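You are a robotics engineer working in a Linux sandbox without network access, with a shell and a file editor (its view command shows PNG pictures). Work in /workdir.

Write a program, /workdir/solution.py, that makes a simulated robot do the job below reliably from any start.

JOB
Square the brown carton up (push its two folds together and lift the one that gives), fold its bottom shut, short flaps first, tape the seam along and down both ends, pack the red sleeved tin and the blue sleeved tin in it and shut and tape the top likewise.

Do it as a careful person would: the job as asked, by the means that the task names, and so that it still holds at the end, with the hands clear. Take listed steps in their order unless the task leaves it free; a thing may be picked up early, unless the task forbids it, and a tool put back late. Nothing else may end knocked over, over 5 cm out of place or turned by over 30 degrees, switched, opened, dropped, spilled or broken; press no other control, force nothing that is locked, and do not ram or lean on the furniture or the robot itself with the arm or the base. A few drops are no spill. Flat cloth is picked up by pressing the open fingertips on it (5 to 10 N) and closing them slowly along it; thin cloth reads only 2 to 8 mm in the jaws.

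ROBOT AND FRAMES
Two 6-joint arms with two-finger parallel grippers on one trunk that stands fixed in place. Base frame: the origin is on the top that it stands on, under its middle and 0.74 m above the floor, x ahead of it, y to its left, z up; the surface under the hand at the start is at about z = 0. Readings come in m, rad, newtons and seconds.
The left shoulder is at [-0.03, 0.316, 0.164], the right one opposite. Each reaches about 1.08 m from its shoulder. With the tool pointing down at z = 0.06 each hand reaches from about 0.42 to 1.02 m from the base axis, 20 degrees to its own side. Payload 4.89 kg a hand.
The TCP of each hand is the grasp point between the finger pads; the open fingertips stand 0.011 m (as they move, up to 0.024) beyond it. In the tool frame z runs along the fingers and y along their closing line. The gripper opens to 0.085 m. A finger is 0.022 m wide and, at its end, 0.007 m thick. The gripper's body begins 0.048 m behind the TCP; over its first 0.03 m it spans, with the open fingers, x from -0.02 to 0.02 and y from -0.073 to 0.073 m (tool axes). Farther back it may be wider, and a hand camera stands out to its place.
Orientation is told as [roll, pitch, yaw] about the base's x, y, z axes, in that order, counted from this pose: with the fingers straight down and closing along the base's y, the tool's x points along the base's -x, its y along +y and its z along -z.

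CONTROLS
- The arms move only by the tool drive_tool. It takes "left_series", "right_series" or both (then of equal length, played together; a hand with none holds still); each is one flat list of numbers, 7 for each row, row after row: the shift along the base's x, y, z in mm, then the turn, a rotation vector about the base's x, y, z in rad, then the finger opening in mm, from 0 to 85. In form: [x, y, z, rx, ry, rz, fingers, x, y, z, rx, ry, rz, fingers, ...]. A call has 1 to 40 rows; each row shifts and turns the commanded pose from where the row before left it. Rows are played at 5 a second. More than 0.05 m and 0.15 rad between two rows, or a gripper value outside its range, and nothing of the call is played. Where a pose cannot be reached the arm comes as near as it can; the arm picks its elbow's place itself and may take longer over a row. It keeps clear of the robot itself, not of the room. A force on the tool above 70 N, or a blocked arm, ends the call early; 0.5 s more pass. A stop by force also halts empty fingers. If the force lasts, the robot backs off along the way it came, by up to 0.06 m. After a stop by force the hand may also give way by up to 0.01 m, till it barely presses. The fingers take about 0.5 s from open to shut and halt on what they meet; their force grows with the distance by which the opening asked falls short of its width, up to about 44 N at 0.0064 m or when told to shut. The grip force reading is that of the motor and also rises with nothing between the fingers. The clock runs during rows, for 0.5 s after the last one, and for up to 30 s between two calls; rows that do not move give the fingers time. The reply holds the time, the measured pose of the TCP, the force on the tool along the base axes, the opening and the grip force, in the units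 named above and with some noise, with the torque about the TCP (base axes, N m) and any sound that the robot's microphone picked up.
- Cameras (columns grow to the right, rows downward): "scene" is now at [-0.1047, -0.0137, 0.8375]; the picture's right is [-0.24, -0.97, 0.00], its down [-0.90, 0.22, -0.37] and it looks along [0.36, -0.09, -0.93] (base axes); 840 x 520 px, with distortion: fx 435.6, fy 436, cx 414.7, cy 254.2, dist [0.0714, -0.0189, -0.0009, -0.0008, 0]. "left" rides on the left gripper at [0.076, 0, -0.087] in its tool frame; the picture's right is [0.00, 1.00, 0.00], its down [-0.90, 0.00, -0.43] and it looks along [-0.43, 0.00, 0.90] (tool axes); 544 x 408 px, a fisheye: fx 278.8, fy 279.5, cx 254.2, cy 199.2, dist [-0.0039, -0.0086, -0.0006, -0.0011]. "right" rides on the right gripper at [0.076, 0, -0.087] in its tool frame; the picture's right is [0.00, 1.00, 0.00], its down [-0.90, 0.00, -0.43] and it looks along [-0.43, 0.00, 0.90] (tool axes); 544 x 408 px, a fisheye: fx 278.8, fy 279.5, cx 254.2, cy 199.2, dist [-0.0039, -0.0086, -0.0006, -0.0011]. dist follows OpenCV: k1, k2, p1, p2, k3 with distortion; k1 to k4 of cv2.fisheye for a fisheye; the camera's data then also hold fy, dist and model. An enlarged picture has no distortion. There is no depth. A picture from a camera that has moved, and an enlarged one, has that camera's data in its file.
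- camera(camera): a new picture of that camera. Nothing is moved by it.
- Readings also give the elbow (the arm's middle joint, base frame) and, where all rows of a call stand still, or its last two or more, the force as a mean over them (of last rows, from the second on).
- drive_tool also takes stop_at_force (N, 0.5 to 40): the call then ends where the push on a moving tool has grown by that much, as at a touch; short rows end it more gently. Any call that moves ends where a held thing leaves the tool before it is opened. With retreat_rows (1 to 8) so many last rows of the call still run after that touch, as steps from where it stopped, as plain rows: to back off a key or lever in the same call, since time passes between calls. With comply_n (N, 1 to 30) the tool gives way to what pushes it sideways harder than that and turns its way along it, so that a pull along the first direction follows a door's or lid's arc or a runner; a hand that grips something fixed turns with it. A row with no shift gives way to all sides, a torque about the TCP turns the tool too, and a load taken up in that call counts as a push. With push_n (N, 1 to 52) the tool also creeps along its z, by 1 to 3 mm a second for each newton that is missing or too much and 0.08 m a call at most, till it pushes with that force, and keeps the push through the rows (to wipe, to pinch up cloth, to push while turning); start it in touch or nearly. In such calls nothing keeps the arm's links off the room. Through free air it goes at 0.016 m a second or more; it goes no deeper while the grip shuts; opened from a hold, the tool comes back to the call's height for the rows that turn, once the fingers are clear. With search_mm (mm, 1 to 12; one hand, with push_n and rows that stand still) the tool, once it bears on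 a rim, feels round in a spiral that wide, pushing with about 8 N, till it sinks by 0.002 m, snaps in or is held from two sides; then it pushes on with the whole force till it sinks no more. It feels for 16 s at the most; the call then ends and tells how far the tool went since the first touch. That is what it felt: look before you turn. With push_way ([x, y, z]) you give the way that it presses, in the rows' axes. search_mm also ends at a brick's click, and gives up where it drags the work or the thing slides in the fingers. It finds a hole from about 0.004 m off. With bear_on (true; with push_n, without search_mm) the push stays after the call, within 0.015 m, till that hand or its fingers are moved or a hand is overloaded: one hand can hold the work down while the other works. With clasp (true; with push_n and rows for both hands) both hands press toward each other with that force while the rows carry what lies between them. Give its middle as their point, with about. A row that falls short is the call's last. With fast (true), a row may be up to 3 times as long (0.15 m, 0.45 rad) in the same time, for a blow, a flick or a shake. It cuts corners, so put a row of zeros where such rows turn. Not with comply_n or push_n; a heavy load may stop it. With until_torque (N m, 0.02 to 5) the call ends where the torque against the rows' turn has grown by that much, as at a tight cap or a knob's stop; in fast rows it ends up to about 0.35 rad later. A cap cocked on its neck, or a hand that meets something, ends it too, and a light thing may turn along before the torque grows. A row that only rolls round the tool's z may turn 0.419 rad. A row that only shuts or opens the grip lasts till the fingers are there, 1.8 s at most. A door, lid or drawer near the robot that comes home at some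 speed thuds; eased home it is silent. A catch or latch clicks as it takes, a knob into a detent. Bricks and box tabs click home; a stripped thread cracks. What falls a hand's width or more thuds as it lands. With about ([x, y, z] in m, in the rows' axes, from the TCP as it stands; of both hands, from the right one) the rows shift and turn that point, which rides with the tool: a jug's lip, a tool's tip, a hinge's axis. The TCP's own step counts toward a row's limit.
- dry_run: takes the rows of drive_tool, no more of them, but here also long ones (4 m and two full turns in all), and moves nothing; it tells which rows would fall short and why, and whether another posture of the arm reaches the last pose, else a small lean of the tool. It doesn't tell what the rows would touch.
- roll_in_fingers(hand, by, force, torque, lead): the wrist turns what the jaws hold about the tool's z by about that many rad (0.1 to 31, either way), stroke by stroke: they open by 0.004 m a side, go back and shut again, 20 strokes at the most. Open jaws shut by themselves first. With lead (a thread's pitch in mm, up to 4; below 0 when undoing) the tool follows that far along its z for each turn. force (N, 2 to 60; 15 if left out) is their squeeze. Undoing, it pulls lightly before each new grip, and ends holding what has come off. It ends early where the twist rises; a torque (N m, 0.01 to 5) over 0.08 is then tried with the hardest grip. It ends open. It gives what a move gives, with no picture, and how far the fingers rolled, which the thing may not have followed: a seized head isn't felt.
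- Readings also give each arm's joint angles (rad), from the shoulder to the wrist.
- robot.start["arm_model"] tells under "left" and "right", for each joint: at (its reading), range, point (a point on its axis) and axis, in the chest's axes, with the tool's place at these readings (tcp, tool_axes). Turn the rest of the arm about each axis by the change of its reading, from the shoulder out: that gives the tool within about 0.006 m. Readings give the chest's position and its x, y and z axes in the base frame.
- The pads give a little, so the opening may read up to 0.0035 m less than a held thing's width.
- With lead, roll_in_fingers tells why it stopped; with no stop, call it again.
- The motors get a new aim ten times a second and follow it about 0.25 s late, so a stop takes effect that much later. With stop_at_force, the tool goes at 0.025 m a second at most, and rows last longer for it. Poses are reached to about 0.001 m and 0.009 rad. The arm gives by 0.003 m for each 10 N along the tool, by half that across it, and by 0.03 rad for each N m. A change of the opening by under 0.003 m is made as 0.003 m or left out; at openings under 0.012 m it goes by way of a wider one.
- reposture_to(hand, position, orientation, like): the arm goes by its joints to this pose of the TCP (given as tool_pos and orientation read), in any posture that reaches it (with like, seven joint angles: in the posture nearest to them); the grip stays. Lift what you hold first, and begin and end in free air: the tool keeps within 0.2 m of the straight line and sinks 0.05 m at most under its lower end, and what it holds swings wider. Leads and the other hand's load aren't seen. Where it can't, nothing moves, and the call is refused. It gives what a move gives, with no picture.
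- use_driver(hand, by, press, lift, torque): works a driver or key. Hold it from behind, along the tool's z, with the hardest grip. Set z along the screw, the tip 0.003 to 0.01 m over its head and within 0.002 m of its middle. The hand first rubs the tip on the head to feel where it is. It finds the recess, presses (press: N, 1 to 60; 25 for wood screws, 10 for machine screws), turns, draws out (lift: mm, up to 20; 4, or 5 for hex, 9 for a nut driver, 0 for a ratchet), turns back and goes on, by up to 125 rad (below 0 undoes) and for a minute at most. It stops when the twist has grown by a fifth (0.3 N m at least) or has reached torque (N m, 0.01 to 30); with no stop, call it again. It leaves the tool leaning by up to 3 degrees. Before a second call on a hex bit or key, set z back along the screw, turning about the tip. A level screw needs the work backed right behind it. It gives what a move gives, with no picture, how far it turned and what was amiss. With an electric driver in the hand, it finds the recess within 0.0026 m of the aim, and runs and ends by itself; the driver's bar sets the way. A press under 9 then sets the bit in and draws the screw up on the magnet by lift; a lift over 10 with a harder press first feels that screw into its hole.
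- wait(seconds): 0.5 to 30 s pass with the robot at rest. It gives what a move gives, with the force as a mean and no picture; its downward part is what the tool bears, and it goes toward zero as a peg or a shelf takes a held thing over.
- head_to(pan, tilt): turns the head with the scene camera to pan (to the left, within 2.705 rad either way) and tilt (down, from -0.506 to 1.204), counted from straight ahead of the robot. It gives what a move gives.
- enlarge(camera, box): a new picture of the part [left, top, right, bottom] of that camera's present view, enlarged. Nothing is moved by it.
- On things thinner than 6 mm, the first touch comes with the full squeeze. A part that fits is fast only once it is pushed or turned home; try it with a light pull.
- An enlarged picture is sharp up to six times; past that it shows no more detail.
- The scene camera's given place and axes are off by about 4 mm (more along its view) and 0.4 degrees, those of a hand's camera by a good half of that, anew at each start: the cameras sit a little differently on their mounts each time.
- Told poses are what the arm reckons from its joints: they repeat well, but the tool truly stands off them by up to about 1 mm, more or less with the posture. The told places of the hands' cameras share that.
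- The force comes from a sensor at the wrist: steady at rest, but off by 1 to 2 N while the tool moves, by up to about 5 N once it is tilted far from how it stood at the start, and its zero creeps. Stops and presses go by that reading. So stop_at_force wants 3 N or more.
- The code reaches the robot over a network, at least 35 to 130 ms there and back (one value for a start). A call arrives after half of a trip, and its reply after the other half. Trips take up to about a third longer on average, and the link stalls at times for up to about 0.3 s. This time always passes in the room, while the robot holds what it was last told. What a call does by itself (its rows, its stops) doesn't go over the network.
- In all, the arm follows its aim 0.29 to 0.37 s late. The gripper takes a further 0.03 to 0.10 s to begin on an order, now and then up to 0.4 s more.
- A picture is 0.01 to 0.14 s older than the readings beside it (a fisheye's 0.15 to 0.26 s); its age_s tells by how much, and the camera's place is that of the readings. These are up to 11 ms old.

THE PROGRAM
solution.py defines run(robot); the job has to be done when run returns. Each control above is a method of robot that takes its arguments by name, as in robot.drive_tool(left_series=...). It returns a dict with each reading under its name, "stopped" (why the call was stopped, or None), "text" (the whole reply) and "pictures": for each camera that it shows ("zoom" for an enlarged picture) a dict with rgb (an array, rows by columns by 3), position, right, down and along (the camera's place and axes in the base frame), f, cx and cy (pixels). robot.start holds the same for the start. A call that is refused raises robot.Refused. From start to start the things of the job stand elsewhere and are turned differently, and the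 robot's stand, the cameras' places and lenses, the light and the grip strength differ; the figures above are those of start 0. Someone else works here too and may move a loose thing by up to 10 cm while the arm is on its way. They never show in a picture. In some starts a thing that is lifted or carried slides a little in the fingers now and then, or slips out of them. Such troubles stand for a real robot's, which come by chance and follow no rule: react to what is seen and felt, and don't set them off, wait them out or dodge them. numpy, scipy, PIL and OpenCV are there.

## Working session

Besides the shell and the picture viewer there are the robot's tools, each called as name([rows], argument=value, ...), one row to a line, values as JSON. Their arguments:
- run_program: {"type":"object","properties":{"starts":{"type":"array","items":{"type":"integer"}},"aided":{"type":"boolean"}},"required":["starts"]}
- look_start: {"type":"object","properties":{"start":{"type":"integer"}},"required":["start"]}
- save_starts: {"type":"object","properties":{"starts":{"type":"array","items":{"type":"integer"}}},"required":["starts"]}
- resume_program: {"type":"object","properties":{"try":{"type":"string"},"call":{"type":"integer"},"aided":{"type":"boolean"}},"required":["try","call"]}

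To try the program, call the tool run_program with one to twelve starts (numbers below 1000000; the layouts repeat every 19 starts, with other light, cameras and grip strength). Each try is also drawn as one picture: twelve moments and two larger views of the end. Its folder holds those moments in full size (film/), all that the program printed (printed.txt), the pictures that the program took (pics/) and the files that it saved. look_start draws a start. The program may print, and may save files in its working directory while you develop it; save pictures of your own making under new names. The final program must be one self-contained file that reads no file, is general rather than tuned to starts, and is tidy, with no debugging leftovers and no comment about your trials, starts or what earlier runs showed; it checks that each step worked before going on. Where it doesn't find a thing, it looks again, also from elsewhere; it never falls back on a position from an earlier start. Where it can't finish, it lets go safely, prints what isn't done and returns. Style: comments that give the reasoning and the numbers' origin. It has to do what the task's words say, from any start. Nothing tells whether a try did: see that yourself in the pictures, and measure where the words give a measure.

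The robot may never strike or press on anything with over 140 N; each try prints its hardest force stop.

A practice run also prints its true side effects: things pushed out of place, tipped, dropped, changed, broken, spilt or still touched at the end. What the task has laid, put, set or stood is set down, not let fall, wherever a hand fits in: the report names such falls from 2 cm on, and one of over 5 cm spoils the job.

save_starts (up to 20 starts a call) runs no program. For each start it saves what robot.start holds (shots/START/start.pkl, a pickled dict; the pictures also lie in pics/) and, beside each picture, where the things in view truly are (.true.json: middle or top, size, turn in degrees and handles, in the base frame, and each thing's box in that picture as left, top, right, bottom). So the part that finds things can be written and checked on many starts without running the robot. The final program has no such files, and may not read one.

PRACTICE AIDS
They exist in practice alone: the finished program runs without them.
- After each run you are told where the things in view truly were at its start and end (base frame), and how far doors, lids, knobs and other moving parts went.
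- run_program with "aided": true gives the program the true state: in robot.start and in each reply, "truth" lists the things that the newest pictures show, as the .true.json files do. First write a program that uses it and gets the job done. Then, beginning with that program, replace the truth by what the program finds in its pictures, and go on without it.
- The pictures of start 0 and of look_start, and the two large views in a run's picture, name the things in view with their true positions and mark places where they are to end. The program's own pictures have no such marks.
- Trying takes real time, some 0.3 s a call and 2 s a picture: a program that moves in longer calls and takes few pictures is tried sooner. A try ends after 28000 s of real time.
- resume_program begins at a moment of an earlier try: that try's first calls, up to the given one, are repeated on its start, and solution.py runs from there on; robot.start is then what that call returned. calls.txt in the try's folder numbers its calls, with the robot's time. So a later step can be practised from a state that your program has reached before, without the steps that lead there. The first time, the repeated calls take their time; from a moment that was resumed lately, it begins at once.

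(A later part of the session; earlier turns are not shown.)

```bash
cd /workdir; W=200 dev/l.sh 085_start40 6 6 | sed -n 18,110p | grep -v "press:" | cut -c1-190
```

```text
176 tape:2378/pick:2046 t=567 |r p[218,-995,32] F[-0.3,-1.3,-1.5] M[0.15,-0.12,0.19] w50.0
177 pick:2047/grip:567 t=568 |r p[218,-995,32] F[-0.9,-1.6,-1.3] M[0.19,-0.11,0.2] w21.8
178 tape:2379/lift:2057 t=574 |r p[348,-956,253] F[-0.8,-0.1,-4.0] M[-0.08,0.02,-0.02] w21.8
  rooms [9]
181 tape:2414/hold_down:2402 t=592 |l p[347,-528,196] F[0.0,0.5,7.5] M[-0.26,-0.03,0.19] w85.5
187 tape:2415 t=602 |r p[493,-402,332] F[0.3,0.9,-3.6] M[-0.25,0.03,0.06] w21.8
188 tape:2419/stroke:2395 t=604 |r p[475,-419,333] F[5.1,4.4,-3.9] M[0.43,-0.77,0.17] w21.8 H:rip
      roller [-114.4    1.5  127.3] F [-5.9  0.7 -0.3]
189 tape:2419/stroke:2395 t=606 |r p[475,-419,354] F[4.5,4.9,-4.1] M[0.43,-0.71,0.16] w21.8 H:rip
      roller [-114.1    0.7  148.8] F [-5.8 -0.1 -0.5]
190 tape:2419/stroke:2395 t=609 |r p[475,-419,378] F[4.1,4.5,-3.5] M[0.47,-0.71,0.12] w21.8 H:rip
      roller [-113.7    1.   172.7] F [-5.2 -0.1  0.1]
191 tape:2421 t=612 |r p[466,-427,400] F[0.6,0.9,-3.3] M[-0.27,0.06,0.09] w21.8 H:rip
192 tape:2422/stroke:2395 t=614 |r p[467,-426,393] F[0.7,1.0,-2.2] M[-0.26,0.05,0.11] w21.8
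      roller [-95.8   0.6 187.7] F [-1.1 -0.3 10. ]
194 tape:2422/stroke:2395 t=618 |r p[435,-457,393] F[1.4,2.2,7.0] M[-0.22,-0.25,0.11] w21.8 H:rip
      roller [-70.8   1.5 187.7] F [-1.7 -0.2 10.6]
195 tape:2426 t=620 |l p[347,-528,265] F[-0.6,1.6,-1.0] M[-0.32,-0.09,0.03] w85.1
196 tape:2427/fold_back:652 t=629 |l p[310,-297,436] F[-0.3,0.7,-1.1] M[-0.22,-0.09,0.01] w85.1 REACH oached as far as the arm can: row 22 (row 22: the arm would meet the other arm; short by
197 open:2062/grip:567 t=631 |l p[310,-297,436] F[-0.5,0.6,-1.3] M[-0.22,-0.1,0.03] w85.1
  find_box (378 -497 -140.2) up-1 [66, 66, 90, 90] a90 err(-6 -1 -4.2) 0.43
199 let_go:2026/withdraw:597 t=636 |l p[310,-297,436] F[-0.7,1.0,-1.2] M[-0.25,-0.12,0.05] w85.1 |r p[435,-457,394] F[0.7,0.9,-1.6] M[-0.3,0.01,0.07] w21.8 REACH pproached as far as the arm 
  !!TROUBLE ('the right arm fell short',) let_go:2026 withdraw:597 drive:557
201 put:2074/travel:633 t=658 |r p[367,-957,252] F[-1.0,-0.3,-3.7] M[-0.07,-0.05,-0.01] w21.8 H:snap
202 put:2075/lower:584 t=661 |r p[367,-957,202] F[-0.7,-0.7,-3.5] M[-0.01,-0.01,-0.03] w21.8
203 let_go:2031/put:2077 t=665 |r p[236,-995,32] F[-0.3,-0.7,-2.4] M[0.17,-0.26,0.23] w21.8
204 open:2062/grip:567 t=667 |r p[236,-995,32] F[0.1,-1.0,-1.7] M[0.14,-0.11,0.16] w50.7
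205 put:2078/leave:2068 t=668 |r p[236,-995,111] F[0.0,-1.2,-1.3] M[0.13,-0.08,0.17] w50.7
  again gun (290 -970 16.6) 0.54 was (291 -960 16.4) true -
  find_box (385 -500 -136.5) up-1 [66, 66, 90, 90] a90 err(2 -4 -0.5) 0.77
  BOX (384 -501 -135.9) up-1 [66, 66, 90, 90] a90 err(1 -5 0.1) 
  TAPE (-1, 0) False
  rooms [13, 15]
  find_box (405 -540 -132.6) up-1 [66, 66, 90, 90] a90 err(22 -44 3.4) 0.37
212 steer:2210/clasp:2281 t=691 |l p[483,-401,162] F[-0.1,1.0,-1.5] M[-0.26,0.0,0.02] w60.3 |r p[281,-600,167] F[0.2,-0.7,-0.2] M[0.07,0.02,0.08] w0.0
213 steer:2210/clasp:2286 t=694 |l p[469,-414,162] F[2.1,3.9,-2.5] M[-0.27,0.0,-0.1] w60.3 |r p[295,-587,167] F[-2.1,-3.2,-0.2] M[0.03,0.02,0.04] w0.0
214 steer:2210/clasp:2297 t=696 |l p[470,-414,162] F[2.3,3.5,-2.6] M[-0.33,0.03,0.07] w60.3
215 steer:2210/clasp:2301 t=699 |l p[454,-392,174] F[2.8,2.9,-2.2] M[-0.26,0.03,0.12] w60.3 |r p[283,-567,178] F[-2.3,-3.2,-0.8] M[0.12,0.11,0.11] w0.0
216 steer:2210/clasp:2301 t=701 |l p[466,-378,162] F[-0.5,0.3,-2.2] M[-0.22,-0.03,0.03] w60.3 |r p[270,-581,167] F[0.5,-0.3,0.0] M[0.03,0.08,0.05] w0.0
217 steer:2210/clasp:2301 t=702 |l p[481,-364,182] F[-0.2,0.8,-2.4] M[-0.29,0.03,0.0] w60.3 |r p[256,-595,187] F[0.3,-0.5,-0.2] M[0.06,0.07,0.07] w0.0
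  find_box (370 -483 -134.1) up-1 [66, 66, 90, 90] a90 err(1 -3 -1.1) 0.76
  BOX (369 -484 -133.3) up-1 [66, 66, 90, 90] a90 err(0 -4 -0.3) 
  TAPE (-1, 0) False
  rooms [39]
223 hand_picture:1254/wait:570 t=723 |l p[290,385,503] F[0.1,-0.4,2.8] M[-0.12,0.21,0.04] w60.3 |r p[271,-994,105] F[-1.0,0.0,0.1] M[0.02,-0.16,-0.02] w50.3
224 loose_thing:1314/hand_picture:1258 t=723 camera right
  find gun (290 -961 15.9) 0.48 true (288 -963 16.0)
  again gun (290 -961 16.0) 0.48 was (290 -970 16.6) true (288 -963 16.0)
225 move_gun:2106/pick:2045 t=725 |r p[260,-988,77] F[-1.1,-0.5,0.2] M[0.1,-0.18,-0.03] w50.3
226 move_gun:2106/pick:2046 t=727 |r p[244,-993,32] F[-1.0,-0.4,0.3] M[0.08,-0.16,-0.02] w50.3
227 pick:2047/grip:567 t=729 |r p[244,-993,32] F[-0.3,0.1,0.6] M[0.05,-0.17,-0.02] w21.8
228 fetch_gun:2131/move_gun:2109 t=739 |r p[222,-826,32] F[0.3,0.0,1.7] M[0.16,-0.05,0.02] w21.8
229 open:2062/grip:567 t=741 |r p[222,-826,32] F[0.7,-0.3,-0.1] M[0.05,0.09,0.05] w50.7
230 move_gun:2110/leave:2068 t=743 |r p[222,-856,106] F[0.2,-0.1,-0.5] M[0.03,0.04,0.01] w50.7
  again gun (238 -889 -89.5) 0.53 was (240 -880 -90.0) true -
  find_box (370 -483 -134.1) up-1 [66, 66, 90, 90] a90 err(1 -3 -1.1) 0.76
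  BOX (369 -484 -133.4) up-1 [66, 66, 90, 90] a90 err(0 -4 -0.4) 
  TAPE (-1, 0) False
  !!TROUBLE ('the right arm has no room to work on the gun',) tape:2378 pick:2038 choose:504
234 open:2062/grip:567 t=751 |l p[290,385,503] F[0.1,-0.1,2.7] M[-0.16,0.19,0.02] w76.2
235 open:2062/grip:567 t=752 |r p[272,-387,634] F[-0.7,-2.1,-2.4] M[0.1,-0.18,0.18] w67.0
  find_box (370 -483 -134.1) up-1 [66, 66, 90, 90] a90 err(1 -3 -1.1) 0.76
237 let_go:2026/withdraw:597 t=754 |l p[290,385,503] F[0.3,-0.4,2.7] M[-0.13,0.23,0.05] w76.2 |r p[272,-387,634] F[-1.1,-2.0,-2.6] M[0.09,-0.23,0.21] w67.0
  find_box (370 -483 -134.1) up-1 [66, 66, 90, 90] a90 err(1 -3 -1.1) 0.76
  BOX (369 -484 -133.4) up-1 [66, 66, 90, 90] a90 err(-0 -4 -0.4) 
  TAPE (-1, 0) False
  !!TROUBLE ('the right arm has no room to work on the gun',) tape:2378 pick:2038 choose:504
240 open:2062/grip:567 t=757 |l p[290,385,503] F[-0.1,-0.8,2.9] M[-0.1,0.18,0.05] w85.1
241 open:2062/grip:567 t=758 |r p[272,-387,634] F[-1.0,-1.6,-3.0] M[0.02,-0.25,0.18] w83.6
  find_box (370 -483 -134.1) up-1 [66, 66, 90, 90] a90 err(1 -3 -1.1) 0.76
243 let_go:2026/withdraw:597 t=760 |l p[290,385,503] F[0.1,-0.4,3.0] M[-0.14,0.23,0.04] w85.1 |r p[272,-387,634] F[-0.8,-2.1,-2.6] M[0.09,-0.21,0.19] w83.6
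  find_box (370 -483 -134.1) up-1 [66, 66, 90, 90] a90 err(1 -3 -1.1) 0.76
  BOX (369 -484 -133.2) up-1 [66, 66, 90, 90] a90 err(0 -4 -0.2) 
  TAPE (-1, 0) False
  !!TROUBLE ('the right arm has no room to work on the gun',) tape:2378 pick:2038 choose:504
246 open:2062/grip:567 t=762 |l p[290,385,503] F[0.2,-0.7,3.0] M[-0.11,0.23,0.07] w85.1
247 open:2062/grip:567 t=764 |r p[272,-387,634] F[-0.6,-1.7,-2.7] M[0.04,-0.18,0.17] w83.6
  find_box (370 -483 -134.1) up-1 [66, 66, 90, 90] a90 err(1 -3 -1.1) 0.76
249 let_go:2026/withdraw:597 t=765 |l p[290,385,503] F[0.0,-0.5,2.9] M[-0.12,0.2,0.04] w85.1 |r p[272,-387,634] F[-0.9,-1.8,-2.5] M[0.08,-0.21,0.17] w83.6
  find_box (370 -483 -134.0) up-1 [66, 66, 90, 90] a90 err(1 -3 -1.0) 0.76
  BOX (369 -484 -133.4) up-1 [66, 66, 90, 90] a90 err(0 -4 -0.4) 
  TAPE (-1, 0) False
  !!TROUBLE ('the right arm has no room to work on the gun',) tape:2378 pick:2038 choose:504
252 open:2062/grip:567 t=769 |l p[290,385,503] F[0.0,-0.5,2.9] M[-0.12,0.2,0.04] w85.1
253 open:2062/grip:567 t=770 |r p[272,-387,634] F[-0.7,-1.8,-2.7] M[0.06,-0.21,0.18] w83.6
  find_box (370 -483 -134.0) up-1 [66, 66, 90, 90] a90 err(1 -3 -1.0) 0.76
255 let_go:2026/withdraw:597 t=772 |l p[290,385,503] F[0.2,-0.8,2.8] M[-0.09,0.21,0.08] w85.1 |r p[272,-387,634] F[-0.8,-1.9,-3.0] M[0.06,-0.23,0.19] w83.6
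```

```bash
cd /workdir; sed -n 150,256p src/a_geo.py; sed -n 1,200p dev/kmock.py | grep -n "gap\|O'" | head
```

```text
def segment_distance(a, b, c, d):
    """Least distance between the segments a-b and c-d."""
    u, v, w = b - a, d - c, a - c
    uu, uv, vv, uw, vw = dot(u, u) + 1e-12, dot(u, v), dot(v, v) + 1e-12, dot(u, w), dot(v, w)
    s = np.clip((uv * vw - vv * uw) / (uu * vv - uv * uv + 1e-14), 0, 1)
    t = np.clip((uv * s + vw) / vv, 0, 1)
    s = np.clip((uv * t - uw) / uu, 0, 1)
    return norm(w + s[..., None] * u - t[..., None] * v)


def block_distance(points, frame, half):
    """Distance of points from a block given by its middle's pose (or a stack of poses) and half sizes; below 0 inside."""
    x, y, z = (np.abs(points @ axis[..., None] - dot(frame[..., None, None, :3, 3], axis[..., None, None, :]))[..., 0] - size
               for axis, size in zip(np.moveaxis(frame[..., :3, :3], -1, 0), half))
    return np.sqrt(sum(np.maximum(beyond, 0) ** 2 for beyond in (x, y, z))) + np.minimum(np.maximum(np.maximum(x, y), z), 0)


def carried(blocks, steps):
    """Blocks that go along with a move, by a step for each of its poses."""
    return [(np.array(steps) @ frame, half) for frame, half in blocks]


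def ball_distance(balls, others, far=0.05):
    """For each set of balls (n x k x 4: centre, radius), its least distance from the other balls, up to `far`."""
    flat, others = balls.reshape(-1, 4), others.reshape(-1, 4)
    towards = unit((others.mean(0) - flat.mean(0))[:3])   # what lies far apart along this need not be compared
    fronts, backs = flat @ [*towards, 1], others @ [*towards, -1]
    near, others = np.flatnonzero(fronts > backs.min() - far), others[backs < fronts.max() + far]
    gaps = np.full(len(flat), far)
    for part in np.array_split(near, len(near) // 200 + 1):
        gaps[part] = (cdist(flat[part, :3], others[:, :3]) - others[:, 3]).min(1, initial=1) - flat[part, 3]
    return np.minimum(gaps, far).reshape(len(balls), -1).min(1)


def find_path(clearance, start, goal, spread, margin):
    """Corners of a path between two points of a configuration space, by two random trees.

    clearance maps points to the room that each part has there; `spread` is the scale of each
    coordinate. The path keeps `margin`, though less the longer the search takes, and less for a
    part near an end of the path where that part has less.
    """
    ends = clearance(np.array([start, goal]))

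    def length(step):
        return norm(step / spread)

    def free_share(a, b, least=margin):
        points = np.linspace(a, b, int(length(b - a) / 0.05) + 2)
        ramp = np.minimum(*(room + 2 * least * length(points - end)[:, None] for room, end in zip(ends, (start, goal))))
        return np.cumprod((clearance(points) > np.minimum(least, ramp - 0.002)).all(1)).mean()

    def nearest(tree, point):
        return tree[length(np.array([branch[-1] for branch in tree]) - point).argmin()]

    def pruned(path):
        if len(path) < 3:
            return path
        far = next(k for k in range(len(path) - 1, 0, -1) if k == 1 or free_share(path[0], path[k]) == 1)
        return path[:1] + pruned(path[far:])

    def tightened(path):
        """The path with its corners cut wherever that leaves twice the margin."""
        for _ in range(60):
            (first, last), shares = np.divmod(np.sort(chance.uniform(0, len(path) - 1, 2)), 1)
            a, b = (path[int(k)] + (path[int(k) + 1] - path[int(k)]) * share for k, share in zip((first, last), shares))
            if first < last and free_share(a, b, 2 * margin) == 1:
                path = path[:int(first) + 1] + [a, b] + path[int(last) + 1:]
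        return pruned(path)

    if free_share(start, goal) == 1:
        return [start, goal]
    chance = np.random.default_rng(0)
    trees = [[start]], [[goal]]
    for count, least in enumerate(np.geomspace(margin, margin / 8, 5000)):
        grown, other = trees[count % 2], trees[1 - count % 2]
        point = start + (goal - start) * chance.random() + chance.normal(0, spread * chance.random())
        branch = nearest(grown, point)
        step = (point - branch[-1]) * min(1, 0.7 / length(point - branch[-1]))
        step *= 0.7 * free_share(branch[-1], branch[-1] + step, least)   # stopping well short of what is in the way
        if length(step) > 0.05:
            grown.append(branch + [branch[-1] + step])
            rest = nearest(other, grown[-1][-1])
            if free_share(grown[-1][-1], rest[-1], least) == 1:
                return tightened(pruned((grown[-1] + rest[::-1])[::-1 if count % 2 else 1]))
    raise Trouble("no free way")


def roomiest_way(room_at, start, goal):
    """Poses from one place on the table to another, through a grid of 12 mm and 6 degrees; that finds narrow gaps too."""
    ends = np.array([table_place(start), table_place(goal)])
    grid = product(*[np.arange(low - 0.16, high + 0.17, 0.012) for low, high in np.sort(ends[:, :2], 0).T], range(0, 360, 6))
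    places = np.vstack([ends, list(grid)])
    room = in_parts(lambda part: room_at(shifted(np.eye(4), part)), places, 1000)
    room[:2] = 1   # it may start and end in touch
    places, room = places[room > 0], room[room > 0]
    tree = KDTree(np.column_stack([places[:, :2], 0.115 * cos(places[:, 2]), 0.115 * sin(places[:, 2])]))   # a turn's step is as long as a shift's
    steps = tree.sparse_distance_matrix(tree, 0.022, output_type="coo_matrix")
    steps.data *= 1 + (0.03 / (room[steps.col] + 0.002)) ** 3
    towards, way = dijkstra(steps, indices=1, return_predecessors=True)[1], [0]
    if towards[0] < 0:
        raise Trouble("no free way")
    while way[-1] != 1:
        way.append(towards[way[-1]])
    return [*shifted(np.eye(4), uniform_filter1d(np.unwrap(places[way], axis=0, period=360), 3, 0, mode="nearest")), goal]
```

```bash
cd /workdir; cat > /tmp/q4.py <<'E'
import sys; sys.path.insert(0,'/workdir/dev')
from see import *
j=job_at('085_start40',6,195); cell=j.cell; L,R=j.left,j.right
box=S.Box(S.on_table(0.383,-0.496,-136.5)@S.pose(0*S.Z,S.turn(S.X,180)),(),(66,66,51,51)); j.set_box(box); j.forget('gun')
R.load=S.load_of('gun',S.TAPING_GRIPS['right']); L.opening=0.085
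def gaps(q):
    _,a,b=L.shape(q,0.085); _,c,d=R.shape(R.joints,0.022)
    D=S.segment_distance(a[:,None],b[:,None],c[None],d[None])-S.RADII[:,None]-S.RADII[None]; i,k=np.unravel_index(D.argmin(),D.shape)
    return NAMES[i],NAMES[k],round(D.min()*1000)
print(L.joints,R.joints,gaps(L.joints),why(cell,L,L.tool))
t=time.time(); P=cell.way_to(L,L.folded_back,0.085); print(time.time()-t,len(P))
for p in P[:34:2]:
    q=L.solve(p)[0]; print(p[:3,3],q,gaps(q),why(cell,L,p))
E
python /tmp/q4.py; grep -h "196 tape" runs/085_start40/log.txt; grep -n "0.03[0-9]" dev/kmock.py dev/xlib.py | head
```

```text
[ 1.068  0.939  0.86   2.717  1.272 -0.22 ] [-0.648  0.065  1.403  0.677  1.311 -0.003] ('block', 'fingers', 52) {'own': 71, 'box': ('fingers', 27), 'arms': ('links', 'load', 13, 8)}
7.3920793533325195 43
[ 0.336 -0.517  0.267] [ 1.066  0.897  0.918  2.7    1.244 -0.23 ] ('w2', 'upper', 53) {'own': 72, 'box': ('fingers', 28), 'arms': ('links', 'load', 15, 10)}
[ 0.33  -0.511  0.268] [ 1.065  0.876  0.947  2.692  1.229 -0.236] ('w2', 'upper', 53) {'own': 73, 'box': ('fingers', 28), 'arms': ('links', 'load', 17, 12)}
[ 0.33  -0.503  0.266] [ 1.061  0.857  0.967  2.666  1.228 -0.217] ('w2', 'upper', 55) {'own': 75, 'box': ('fingers', 26), 'arms': ('links', 'load', 16, 11)}
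[ 0.318 -0.499  0.274] [ 1.073  0.832  0.989  2.66   1.243 -0.2  ] ('w2', 'upper', 46) {'own': 72, 'arms': ('links', 'load', 21, 11)}
[ 0.328 -0.488  0.269] [ 1.062  0.813  1.019  2.641  1.258 -0.189] ('w2', 'upper', 54) {'own': 77, 'box': ('fingers', 26), 'arms': ('links', 'load', 17, 12)}
[ 0.326 -0.48   0.278] [ 1.062  0.786  1.037  2.623  1.269 -0.171] ('w2', 'upper', 53) {'own': 78, 'arms': ('links', 'load', 16, 11)}
[ 0.322 -0.477  0.281] [ 1.071  0.771  1.043  2.603  1.293 -0.147] ('w2', 'upper', 47) {'own': 76, 'arms': ('links', 'load', 20, 11)}
[ 0.338 -0.456  0.278] [ 1.048  0.738  1.083  2.569  1.307 -0.153] ('w2', 'upper', 62) {'own': 85, 'arms': ('links', 'load', 16, 11)}
[ 0.338 -0.438  0.302] [ 1.034  0.679  1.121  2.543  1.294 -0.084] ('links', 'fingers', 69) {'own': 93, 'arms': ('links', 'load', 24, 19)}
[ 0.332 -0.383  0.365] [0.995 0.51  1.229 2.47  1.258 0.115] ('links', 'upper', 63) {'own': 104, 'arms': ('fingers', 'load', 59, 40)}
[ 0.318 -0.32   0.419] [0.955 0.332 1.344 2.394 1.219 0.323] ('links', 'upper', 45) {'own': 102, 'arms': ('links', 'upper', 47, 27)}
[ 0.308 -0.29   0.441] [0.936 0.248 1.398 2.357 1.201 0.422] ('links', 'upper', 45) {'own': 102, 'arms': ('links', 'upper', 45, 24)}
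[ 0.353 -0.226  0.46 ] [0.856 0.148 1.446 2.285 1.287 0.382] ('links', 'elbow', 105) {'own': 106, 'arms': ('links', 'elbow', 105, 50)}
[ 0.388 -0.157  0.476] [0.776 0.048 1.494 2.213 1.373 0.341] ('links', 'elbow', 160) {'own': 110, 'arms': ('links', 'elbow', 160, 50)}
[ 0.412 -0.085  0.49 ] [ 0.697 -0.052  1.541  2.141  1.458  0.301] ('links', 'elbow', 218) {'own': 114, 'arms': ('links', 'elbow', 218, 50)}
[ 0.425 -0.012  0.5  ] [ 0.617 -0.151  1.589  2.069  1.544  0.261] ('links', 'elbow', 275) {'own': 116, 'arms': ('links', 'elbow', 275, 50)}
[0.428 0.068 0.508] [ 0.53  -0.261  1.642  1.99   1.638  0.217] ('links', 'elbow', 335) {'own': 116, 'arms': ('links', 'elbow', 335, 50)}
196 tape:2427/fold_back:652 t=629 |l p[310,-297,436] F[-0.3,0.7,-1.1] M[-0.22,-0.09,0.01] w85.1 REACH oached as far as the arm can: row 22 (row 22: the arm would meet the other arm; short by 0.01 m and 0.035 rad)
dev/xlib.py:137:QLO=np.array([-2.967,-1.658,0.035,-1.152,-2.967,-3.054]);QHI=np.array([2.967,1.955,2.862,4.765,2.967,3.054])
dev/xlib.py:173:    C=[(BASE-Z*0.1,BASE+Z*0.02,0.06),(BASE+0.038*l,BASE+0.158*l,0.06),(BASE+0.138*l,BASE+0.138*l+0.4*up,0.05),(e+0.02*l,e+0.14*l,0.055),(e+0.01*fo,e+0.39*fo,0.038),
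dev/xlib.py:192:        if i>=5 and j<=2: OWN[i,j]=0.036 if i<8 else 0.032 if i==8 else 0.022
dev/xlib.py:221:    b=rad(beta); return T([x,-0.018,0.032],frame([np.sin(b),0,-np.cos(b)],cam*np.array([np.cos(b),0,np.sin(b)])))
dev/xlib.py:223:    return {'roll':(G@T([0.033,0.0095,0.029]),np.array([0.05,0.05,0.029])),'nose':(G@T([0.11,-0.035,0.029]),np.array([0.045,0.028,0.029])),'handle':(G@T([-0.085,-0.018,0.027]),np.array([0.068,0.012,0.02]))}
dev/xlib.py:250:    C=[(B0-Z*0.1,B0+Z*0.02,0.06),(B0+0.038*l,B0+0.158*l,0.06),(B0+0.138*l,B0+0.138*l+0.4*up,0.05),(e+0.02*l,e+0.14*l,0.055),(e+0.01*fo,e+0.39*fo,0.038),
dev/xlib.py:279:GUNB=np.array([[0.141,-0.05,z,0.0135] for z in(0.012,0.029,0.046)]+[[0.115,-0.035,z,0.02] for z in(0.018,0.04)]+[[0.085,-0.025,0.029,0.034]]+
dev/xlib.py:280:  [[0.033+0.028*np.cos(a),0.0095+0.028*np.sin(a),0.029,0.033] for a in np.arange(6)*np.pi/3]+[[-0.015,-0.025,0.025,0.033]]+[[x,-0.018,0.029,0.018] for x in np.arange(-0.14,-0.03,0.025)])
dev/xlib.py:295:def move(b,h,M,boxes=None,step=0.035):
```

```bash
cd /workdir; cat > /tmp/q5.py <<'E'
import sys; sys.path.insert(0,'/workdir/dev')
from see import *
def reps(r):
    g=open(r+'/replies.pkl','rb')
    while True:
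        try: yield pickle.load(g)
        except EOFError: return
def show(run,k,rep):
    L,R=S.Arm('left'),S.Arm('right'); L.read(rep); R.read(rep)
    _,a,b=L.shape(L.joints,L.width); _,c,d=R.shape(R.joints,R.width)
    D=S.segment_distance(a[:,None],b[:,None],c[None],d[None])-S.RADII[:,None]-S.RADII[None]
    return D
for k,name,rep in reps('runs/085_start40'):
    if k in(196,199):
        D=show('',k,rep); print(k,[(NAMES[i],NAMES[j],round(D[i,j]*1000)) for i,j in zip(*np.unravel_index(np.argsort(D,None)[:6],D.shape))]); print(rep['text'][:500])
# least gaps seen anywhere without a complaint
best=np.ones((12,12))
for r in sorted(glob.glob('runs/07[68]_start*'))[::2]+['runs/083_start40','runs/083_start21']:
    for k,name,rep in reps(r):
        if 'left_tool_pos' in rep and name=='drive_tool':
            D=show(r,k,rep)
            if 'other arm' in rep['text']: print(r,k,[(NAMES[i],NAMES[j],round(D[i,j]*1000)) for i,j in zip(*np.unravel_index(np.argsort(D,None)[:4],D.shape))])
            else: best=np.minimum(best,np.minimum(D,D.T))
print(NAMES); print(np.rint(np.minimum(best,0.099)*1000).astype(int))
E
python /tmp/q5.py
```

```text
196 [('links', 'upper', 44), ('fingers', 'upper', 60), ('links', 'elbow', 62), ('camera', 'upper', 83), ('w3', 'elbow', 89), ('w3', 'upper', 93)]
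time: 629.3
left_tool_pos: [0.3099, -0.297, 0.436]
left_orientation: [-0.62, -0.525, -0.508]
left_wrist_force: [-0.3, 0.7, -1.1]
left_wrist_torque: [-0.22, -0.09, 0.01]
left_grip_width: 0.0851
left_grip_force: 0.1
left_joint angles: [0.941, 0.267, 0.0, 1.388, 2.372, 1.208, 0.4]
left_elbow: [0.1199, 0.325, 0.5739]
left hand out of reach, approached as far as the arm can: row 22 (row 22: the arm would meet the other arm; short by 0.01 m and 0.035 rad)
right_tool_pos: [0.4349, -0.4572, 0.3931]
righ
199 [('links', 'upper', 44), ('fingers', 'upper', 60), ('links', 'elbow', 62), ('camera', 'upper', 83), ('w3', 'elbow', 88), ('w3', 'upper', 93)]
time: 636.0
left_tool_pos: [0.31, -0.2971, 0.4359]
left_orientation: [-0.62, -0.525, -0.508]
left_wrist_force: [-0.7, 1.0, -1.2]
left_wrist_torque: [-0.25, -0.12, 0.05]
left_grip_width: 0.0851
left_grip_force: 0.0
left_joint angles: [0.941, 0.267, 0.0, 1.388, 2.372, 1.208, 0.4]
left_elbow: [0.1199, 0.325, 0.5739]
right_tool_pos: [0.4349, -0.4573, 0.3935]
right_orientation: [0.251, 0.794, -0.651]
right_wrist_force: [0.7, 0.9, -1.6]
right_wrist_torque: [-0.3, 0.01, 0.07]
right_grip_width: 0.0218
r
runs/078_start195 301 [('links', 'elbow', 22), ('w3', 'elbow', 25), ('links', 'fore', 33), ('camera', 'elbow', 36)]
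runs/078_start195 380 [('links', 'shoulder', 19), ('links', 'upper', 34), ('fingers', 'shoulder', 57), ('links', 'base', 62)]
['base', 'shoulder', 'upper', 'elbow', 'fore', 'w1', 'w2', 'w3', 'links', 'fingers', 'camera', 'block']
[[99 99 99 99 99 99 82 73 36 50 99 68]
 [99 99 99 99 99 53 46 51 19 51 24 40]
 [99 99 99 99 99 58 50 47 30 61 35 37]
 [99 99 99 99 99 99 58 44 32 90 72 74]
 [99 99 99 99 99 99 99 73 40 71 99 43]
 [99 53 58 99 99 99 85 81 44 27 99 68]
 [82 46 50 58 99 85 81 76 35 22 77 58]
 [73 51 47 44 73 81 76 99 56 76 63 71]
 [36 19 30 32 40 44 35 56 23 39 30 24]
 [50 51 61 90 71 27 22 76 39 21 73 67]
 [99 24 35 72 99 99 77 63 30 73 73 33]
 [68 40 37 74 43 68 58 71 24 67 33 37]]
```

```bash
cd /workdir; cat > /tmp/e093.py <<'E'
exec(open('/tmp/ed1.py').read())
sub('e_job.py','''    return [lined_up(place @ grip, grip), place @ grip, raised(rising(place, grip)[-1], 0.05)]
''','''    poses = rising(place, grip)
    return [lined_up(poses[0], grip), *poses, raised(poses[-1], 0.05)]
''')
sub('e_job.py','for part, load in (poses[:, 2:], load_of(name, grip)), (poses[:, :2], NO_LOAD):','for part, load in (poses[:, 2:], load_of(name, grip)), (poses, NO_LOAD):')
sub('e_job.py','above, tool, _ = reaching(','above, tool, *_ = reaching(')
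sub('e_job.py','{arm: rising(place, grip) + reaching(place, grip)[2:]}','{arm: reaching(place, grip)[2:]}')
sub('b_arm.py','''            return np.column_stack([room[0], own, room_between(balls, other), reach - 0.05, room[1]])

        if clearance(goal[None])[0, :-len(arm.load) or None].min() < -0.025:''','''            # In some attitudes the controller stops the gripper as much as 45 mm from the other arm's links.
            passing = ball_distance(balls[:, np.flatnonzero(BALL_PART >= LINKS)], other[np.flatnonzero(BALL_PART < LINKS)], 0.1) - 0.045
            return np.column_stack([passing, room[0], own, room_between(balls, other), reach - 0.05, room[1]])

        if clearance(goal[None])[0, 1:-len(arm.load) or None].min() < -0.025:''')
E
python /tmp/e093.py; export OMP_NUM_THREADS=1; python /tmp/q4.py | cut -c1-200 & time python dev/kmock.py 2 | cut -c1-400; wait
```

```text
[ 1.068  0.939  0.86   2.717  1.272 -0.22 ] [-0.648  0.065  1.403  0.677  1.311 -0.003] ('block', 'fingers', 52) {'own': 71, 'box': ('fingers', 27), 'arms': ('links', 'load', 13, 8)}
6.950735807418823 44
[ 0.336 -0.517  0.267] [ 1.066  0.897  0.918  2.7    1.244 -0.23 ] ('w2', 'upper', 53) {'own': 72, 'box': ('fingers', 28), 'arms': ('links', 'load', 15, 10)}
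[ 0.33  -0.511  0.268] [ 1.065  0.876  0.947  2.692  1.229 -0.236] ('w2', 'upper', 53) {'own': 73, 'box': ('fingers', 28), 'arms': ('links', 'load', 17, 12)}
[ 0.33  -0.503  0.266] [ 1.061  0.857  0.967  2.666  1.228 -0.217] ('w2', 'upper', 55) {'own': 75, 'box': ('fingers', 26), 'arms': ('links', 'load', 16, 11)}
[ 0.318 -0.499  0.274] [ 1.073  0.832  0.989  2.66   1.243 -0.2  ] ('w2', 'upper', 46) {'own': 72, 'arms': ('links', 'load', 21, 11)}
[ 0.328 -0.488  0.269] [ 1.062  0.813  1.019  2.641  1.258 -0.189] ('w2', 'upper', 54) {'own': 77, 'box': ('fingers', 26), 'arms': ('links', 'load', 17, 12)}
[ 0.326 -0.48   0.278] [ 1.062  0.786  1.037  2.623  1.269 -0.171] ('w2', 'upper', 53) {'own': 78, 'arms': ('links', 'load', 16, 11)}
[ 0.322 -0.477  0.281] [ 1.071  0.771  1.043  2.603  1.293 -0.147] ('w2', 'upper', 47) {'own': 76, 'arms': ('links', 'load', 20, 11)}
[ 0.338 -0.456  0.278] [ 1.048  0.738  1.083  2.569  1.307 -0.153] ('w2', 'upper', 62) {'own': 85, 'arms': ('links', 'load', 16, 11)}
[ 0.341 -0.443  0.297] [ 1.035  0.694  1.11   2.553  1.296 -0.103] ('links', 'fingers', 67) {'own': 92, 'arms': ('links', 'load', 20, 15)}
[ 0.345 -0.399  0.351] [0.995 0.562 1.192 2.504 1.265 0.046] ('fingers', 'fingers', 78) {'own': 104, 'arms': ('fingers', 'load', 36, 31)}
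[ 0.343 -0.343  0.408] [0.948 0.405 1.29  2.446 1.228 0.224] ('links', 'upper', 67) {'own': 103, 'arms': ('links', 'upper', 68, 48)}
[ 0.335 -0.291  0.451] [0.905 0.264 1.377 2.394 1.195 0.383] ('links', 'upper', 67) {'own': 101, 'arms': ('links', 'upper', 68, 47)}
[ 0.357 -0.26   0.46 ] [0.868 0.215 1.402 2.357 1.237 0.365] ('links', 'elbow', 95) {'own': 103, 'arms': ('links', 'elbow', 95, 50)}
[ 0.393 -0.193  0.477] [0.792 0.115 1.451 2.283 1.322 0.33 ] ('links', 'elbow', 145) {'own': 107, 'arms': ('links', 'elbow', 145, 50)}
[ 0.419 -0.123  0.491] [0.717 0.016 1.499 2.209 1.406 0.294] ('links', 'elbow', 198) {'own': 112, 'arms': ('links', 'elbow', 198, 50)}
[ 0.435 -0.052  0.502] [ 0.642 -0.084  1.548  2.135  1.491  0.258] ('links', 'elbow', 253) {'own': 115, 'arms': ('links', 'elbow', 253, 50)}
[0.44  0.035 0.511] [ 0.552 -0.203  1.607  2.046  1.592  0.215] ('links', 'elbow', 316) {'own': 116, 'arms': ('links', 'elbow', 316, 50)}
2  OK sim 1087 cpu 108 n25 {'steer': 4}  W[0.37,-0.48,65.0] S[0.36,-0.51,-96.0,-0.61] T[0.39,-0.42,5.0]+1 50s ['gunway20'] {'it bottom up': 4, 'the box over': 6, 's long flaps': 6} 
real	1m48.568s
user	1m54.044s
sys	0m1.914s
```

```bash
cd /workdir; python dev/build.py dev 083_start40 6
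```

```text
resume 083_start40 call 160
```

resume_program(try="083_start40", call=160, aided=true)

```text
start 40: the program ran to its end; ended at 848 s after 143 calls; force stops 0; side effects: none; picture: runs/086_start40/film.png
truly, at the start (base frame, m): red sleeved tin middle [0.213, -0.409, 0.021], turned -15.0 degrees; brown carton inside top [0.135, -0.673, 0.079], turned -44.0 degrees; blue sleeved tin middle [0.483, -0.457, 0.021], turned -83.0 degrees; leaflet middle [0.597, 0.05, 0.133], turned -90.0 degrees; flat strap middle [0.466, 0.05, 0.015], turned -90.0 degrees; flat strap middle [0.418, 0.05, 0.015], turned -90.0 degrees; tack pin middle [0.324, -0.205, 0.025], turned -90.0 degrees; end handle middle [0.425, -0.218, 0.009], turned -90.0 degrees; tack pin middle [0.324, -0.25, 0.025], turned -90.0 degrees; tack pin middle [0.281, -0.205, 0.025], turned -90.0 degrees; red tape gun middle [0.268, -0.961, 0.029], turned 17.0 degrees; end handle middle [0.425, -0.293, 0.009], turned -90.0 degrees; tack pin middle [0.281, -0.25, 0.025], turned -90.0 degrees; round pie tin middle [0.62, -0.27, 0.023], turned -90.0 degrees; tack pin middle [0.238, -0.205, 0.025], turned -90.0 degrees; brown carton back bottom flap middle [0.212, -0.809, 0.011], turned to 0.0 degrees (shut 90.0, open 0.0)
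truly, at the end (base frame, m): brown carton middle [0.33, -0.435, 0.127], turned -137.0 degrees; red sleeved tin middle [0.041, -0.13, 0.021], turned -45.0 degrees; brown carton inside top [0.382, -0.491, 0.171], turned -137.0 degrees; blue sleeved tin middle [0.147, -0.132, 0.021], turned 137.0 degrees; brown carton front bottom flap middle [0.35, -0.457, 0.201], turned to 51.0 degrees (shut 90.0, open 0.0)
truly, parts that move: brown carton back bottom flap turns from 90 (shut) to 0 (open) degrees: 0 at the start, 0 to 52.7 on the way, 51.7 at the end; brown carton front bottom flap turns from 90 (shut) to 0 (open) degrees: 51.4 at the start, 50.5 to 62.6 on the way, 51 at the end; brown carton right bottom flap turns from 90 (shut) to 0 (open) degrees: 88 at the start, 87.1 to 88 on the way, 87.1 at the end; brown carton right wall turns from 90 (shut) to 0 (open) degrees: 88.9 at the start, 88.9 to 89.9 on the way, 89.9 at the end; brown carton back wall turns from 90 (shut) to 0 (open) degrees: 91.1 at the start, 90.1 to 91.1 on the way, 90.1 at the end; brown carton right top flap turns from 90 (shut) to 0 (open) degrees: -0 at the start, -0 to -0 on the way, -0 at the end; brown carton left bottom flap turns from 90 (shut) to 0 (open) degrees: 87.9 at the start, 87.1 to 88.2 on the way, 87.1 at the end; brown carton front top flap turns from 90 (shut) to 0 (open) degrees: 1.3 at the start, -0.3 to 2.3 on the way, 1.4 at the end
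Letting go and looking again: a move was stopped (stopped in row 22 (right hand): the held thing left the tool; the commanded pose is now the measured one).
Letting go and looking again: the gun is not where it was.
Letting go and looking again: a move was stopped (stopped in row 3 (right hand): the force on the tool changed by as much as was asked; the commanded pose now lies on the row's line, as far along as the tool got).
Letting go and looking again: the gun is not where it was.
Letting go and looking again: a move was stopped (stopped in row 4 (right hand): the force on the tool changed by as much as was asked; the commanded pose now lies on the row's line, as far along as the tool got).
Letting go and looking again: the gun is not where it was.
Letting go and looking again: a move was stopped (stopped in row 4 (right hand): the force on the tool changed by as much as was asked; the commanded pose now lies on the row's line, as far along as the tool got).
Letting go and looking again: the right arm has no room to work on the gun.
Letting go and looking again: the right arm has no room to work on the gun.
Letting go and looking again: the right arm has no room to work on the gun.
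Letting go and looking again: the right arm has no room to work on the gun.
Letting go and looking again: the right arm has no room to work on the gun.
GAVE UP in 6 tape the bottom : it did not work in 6 tries [('accomplish', 2513)]
steps 6@160 real 352
```

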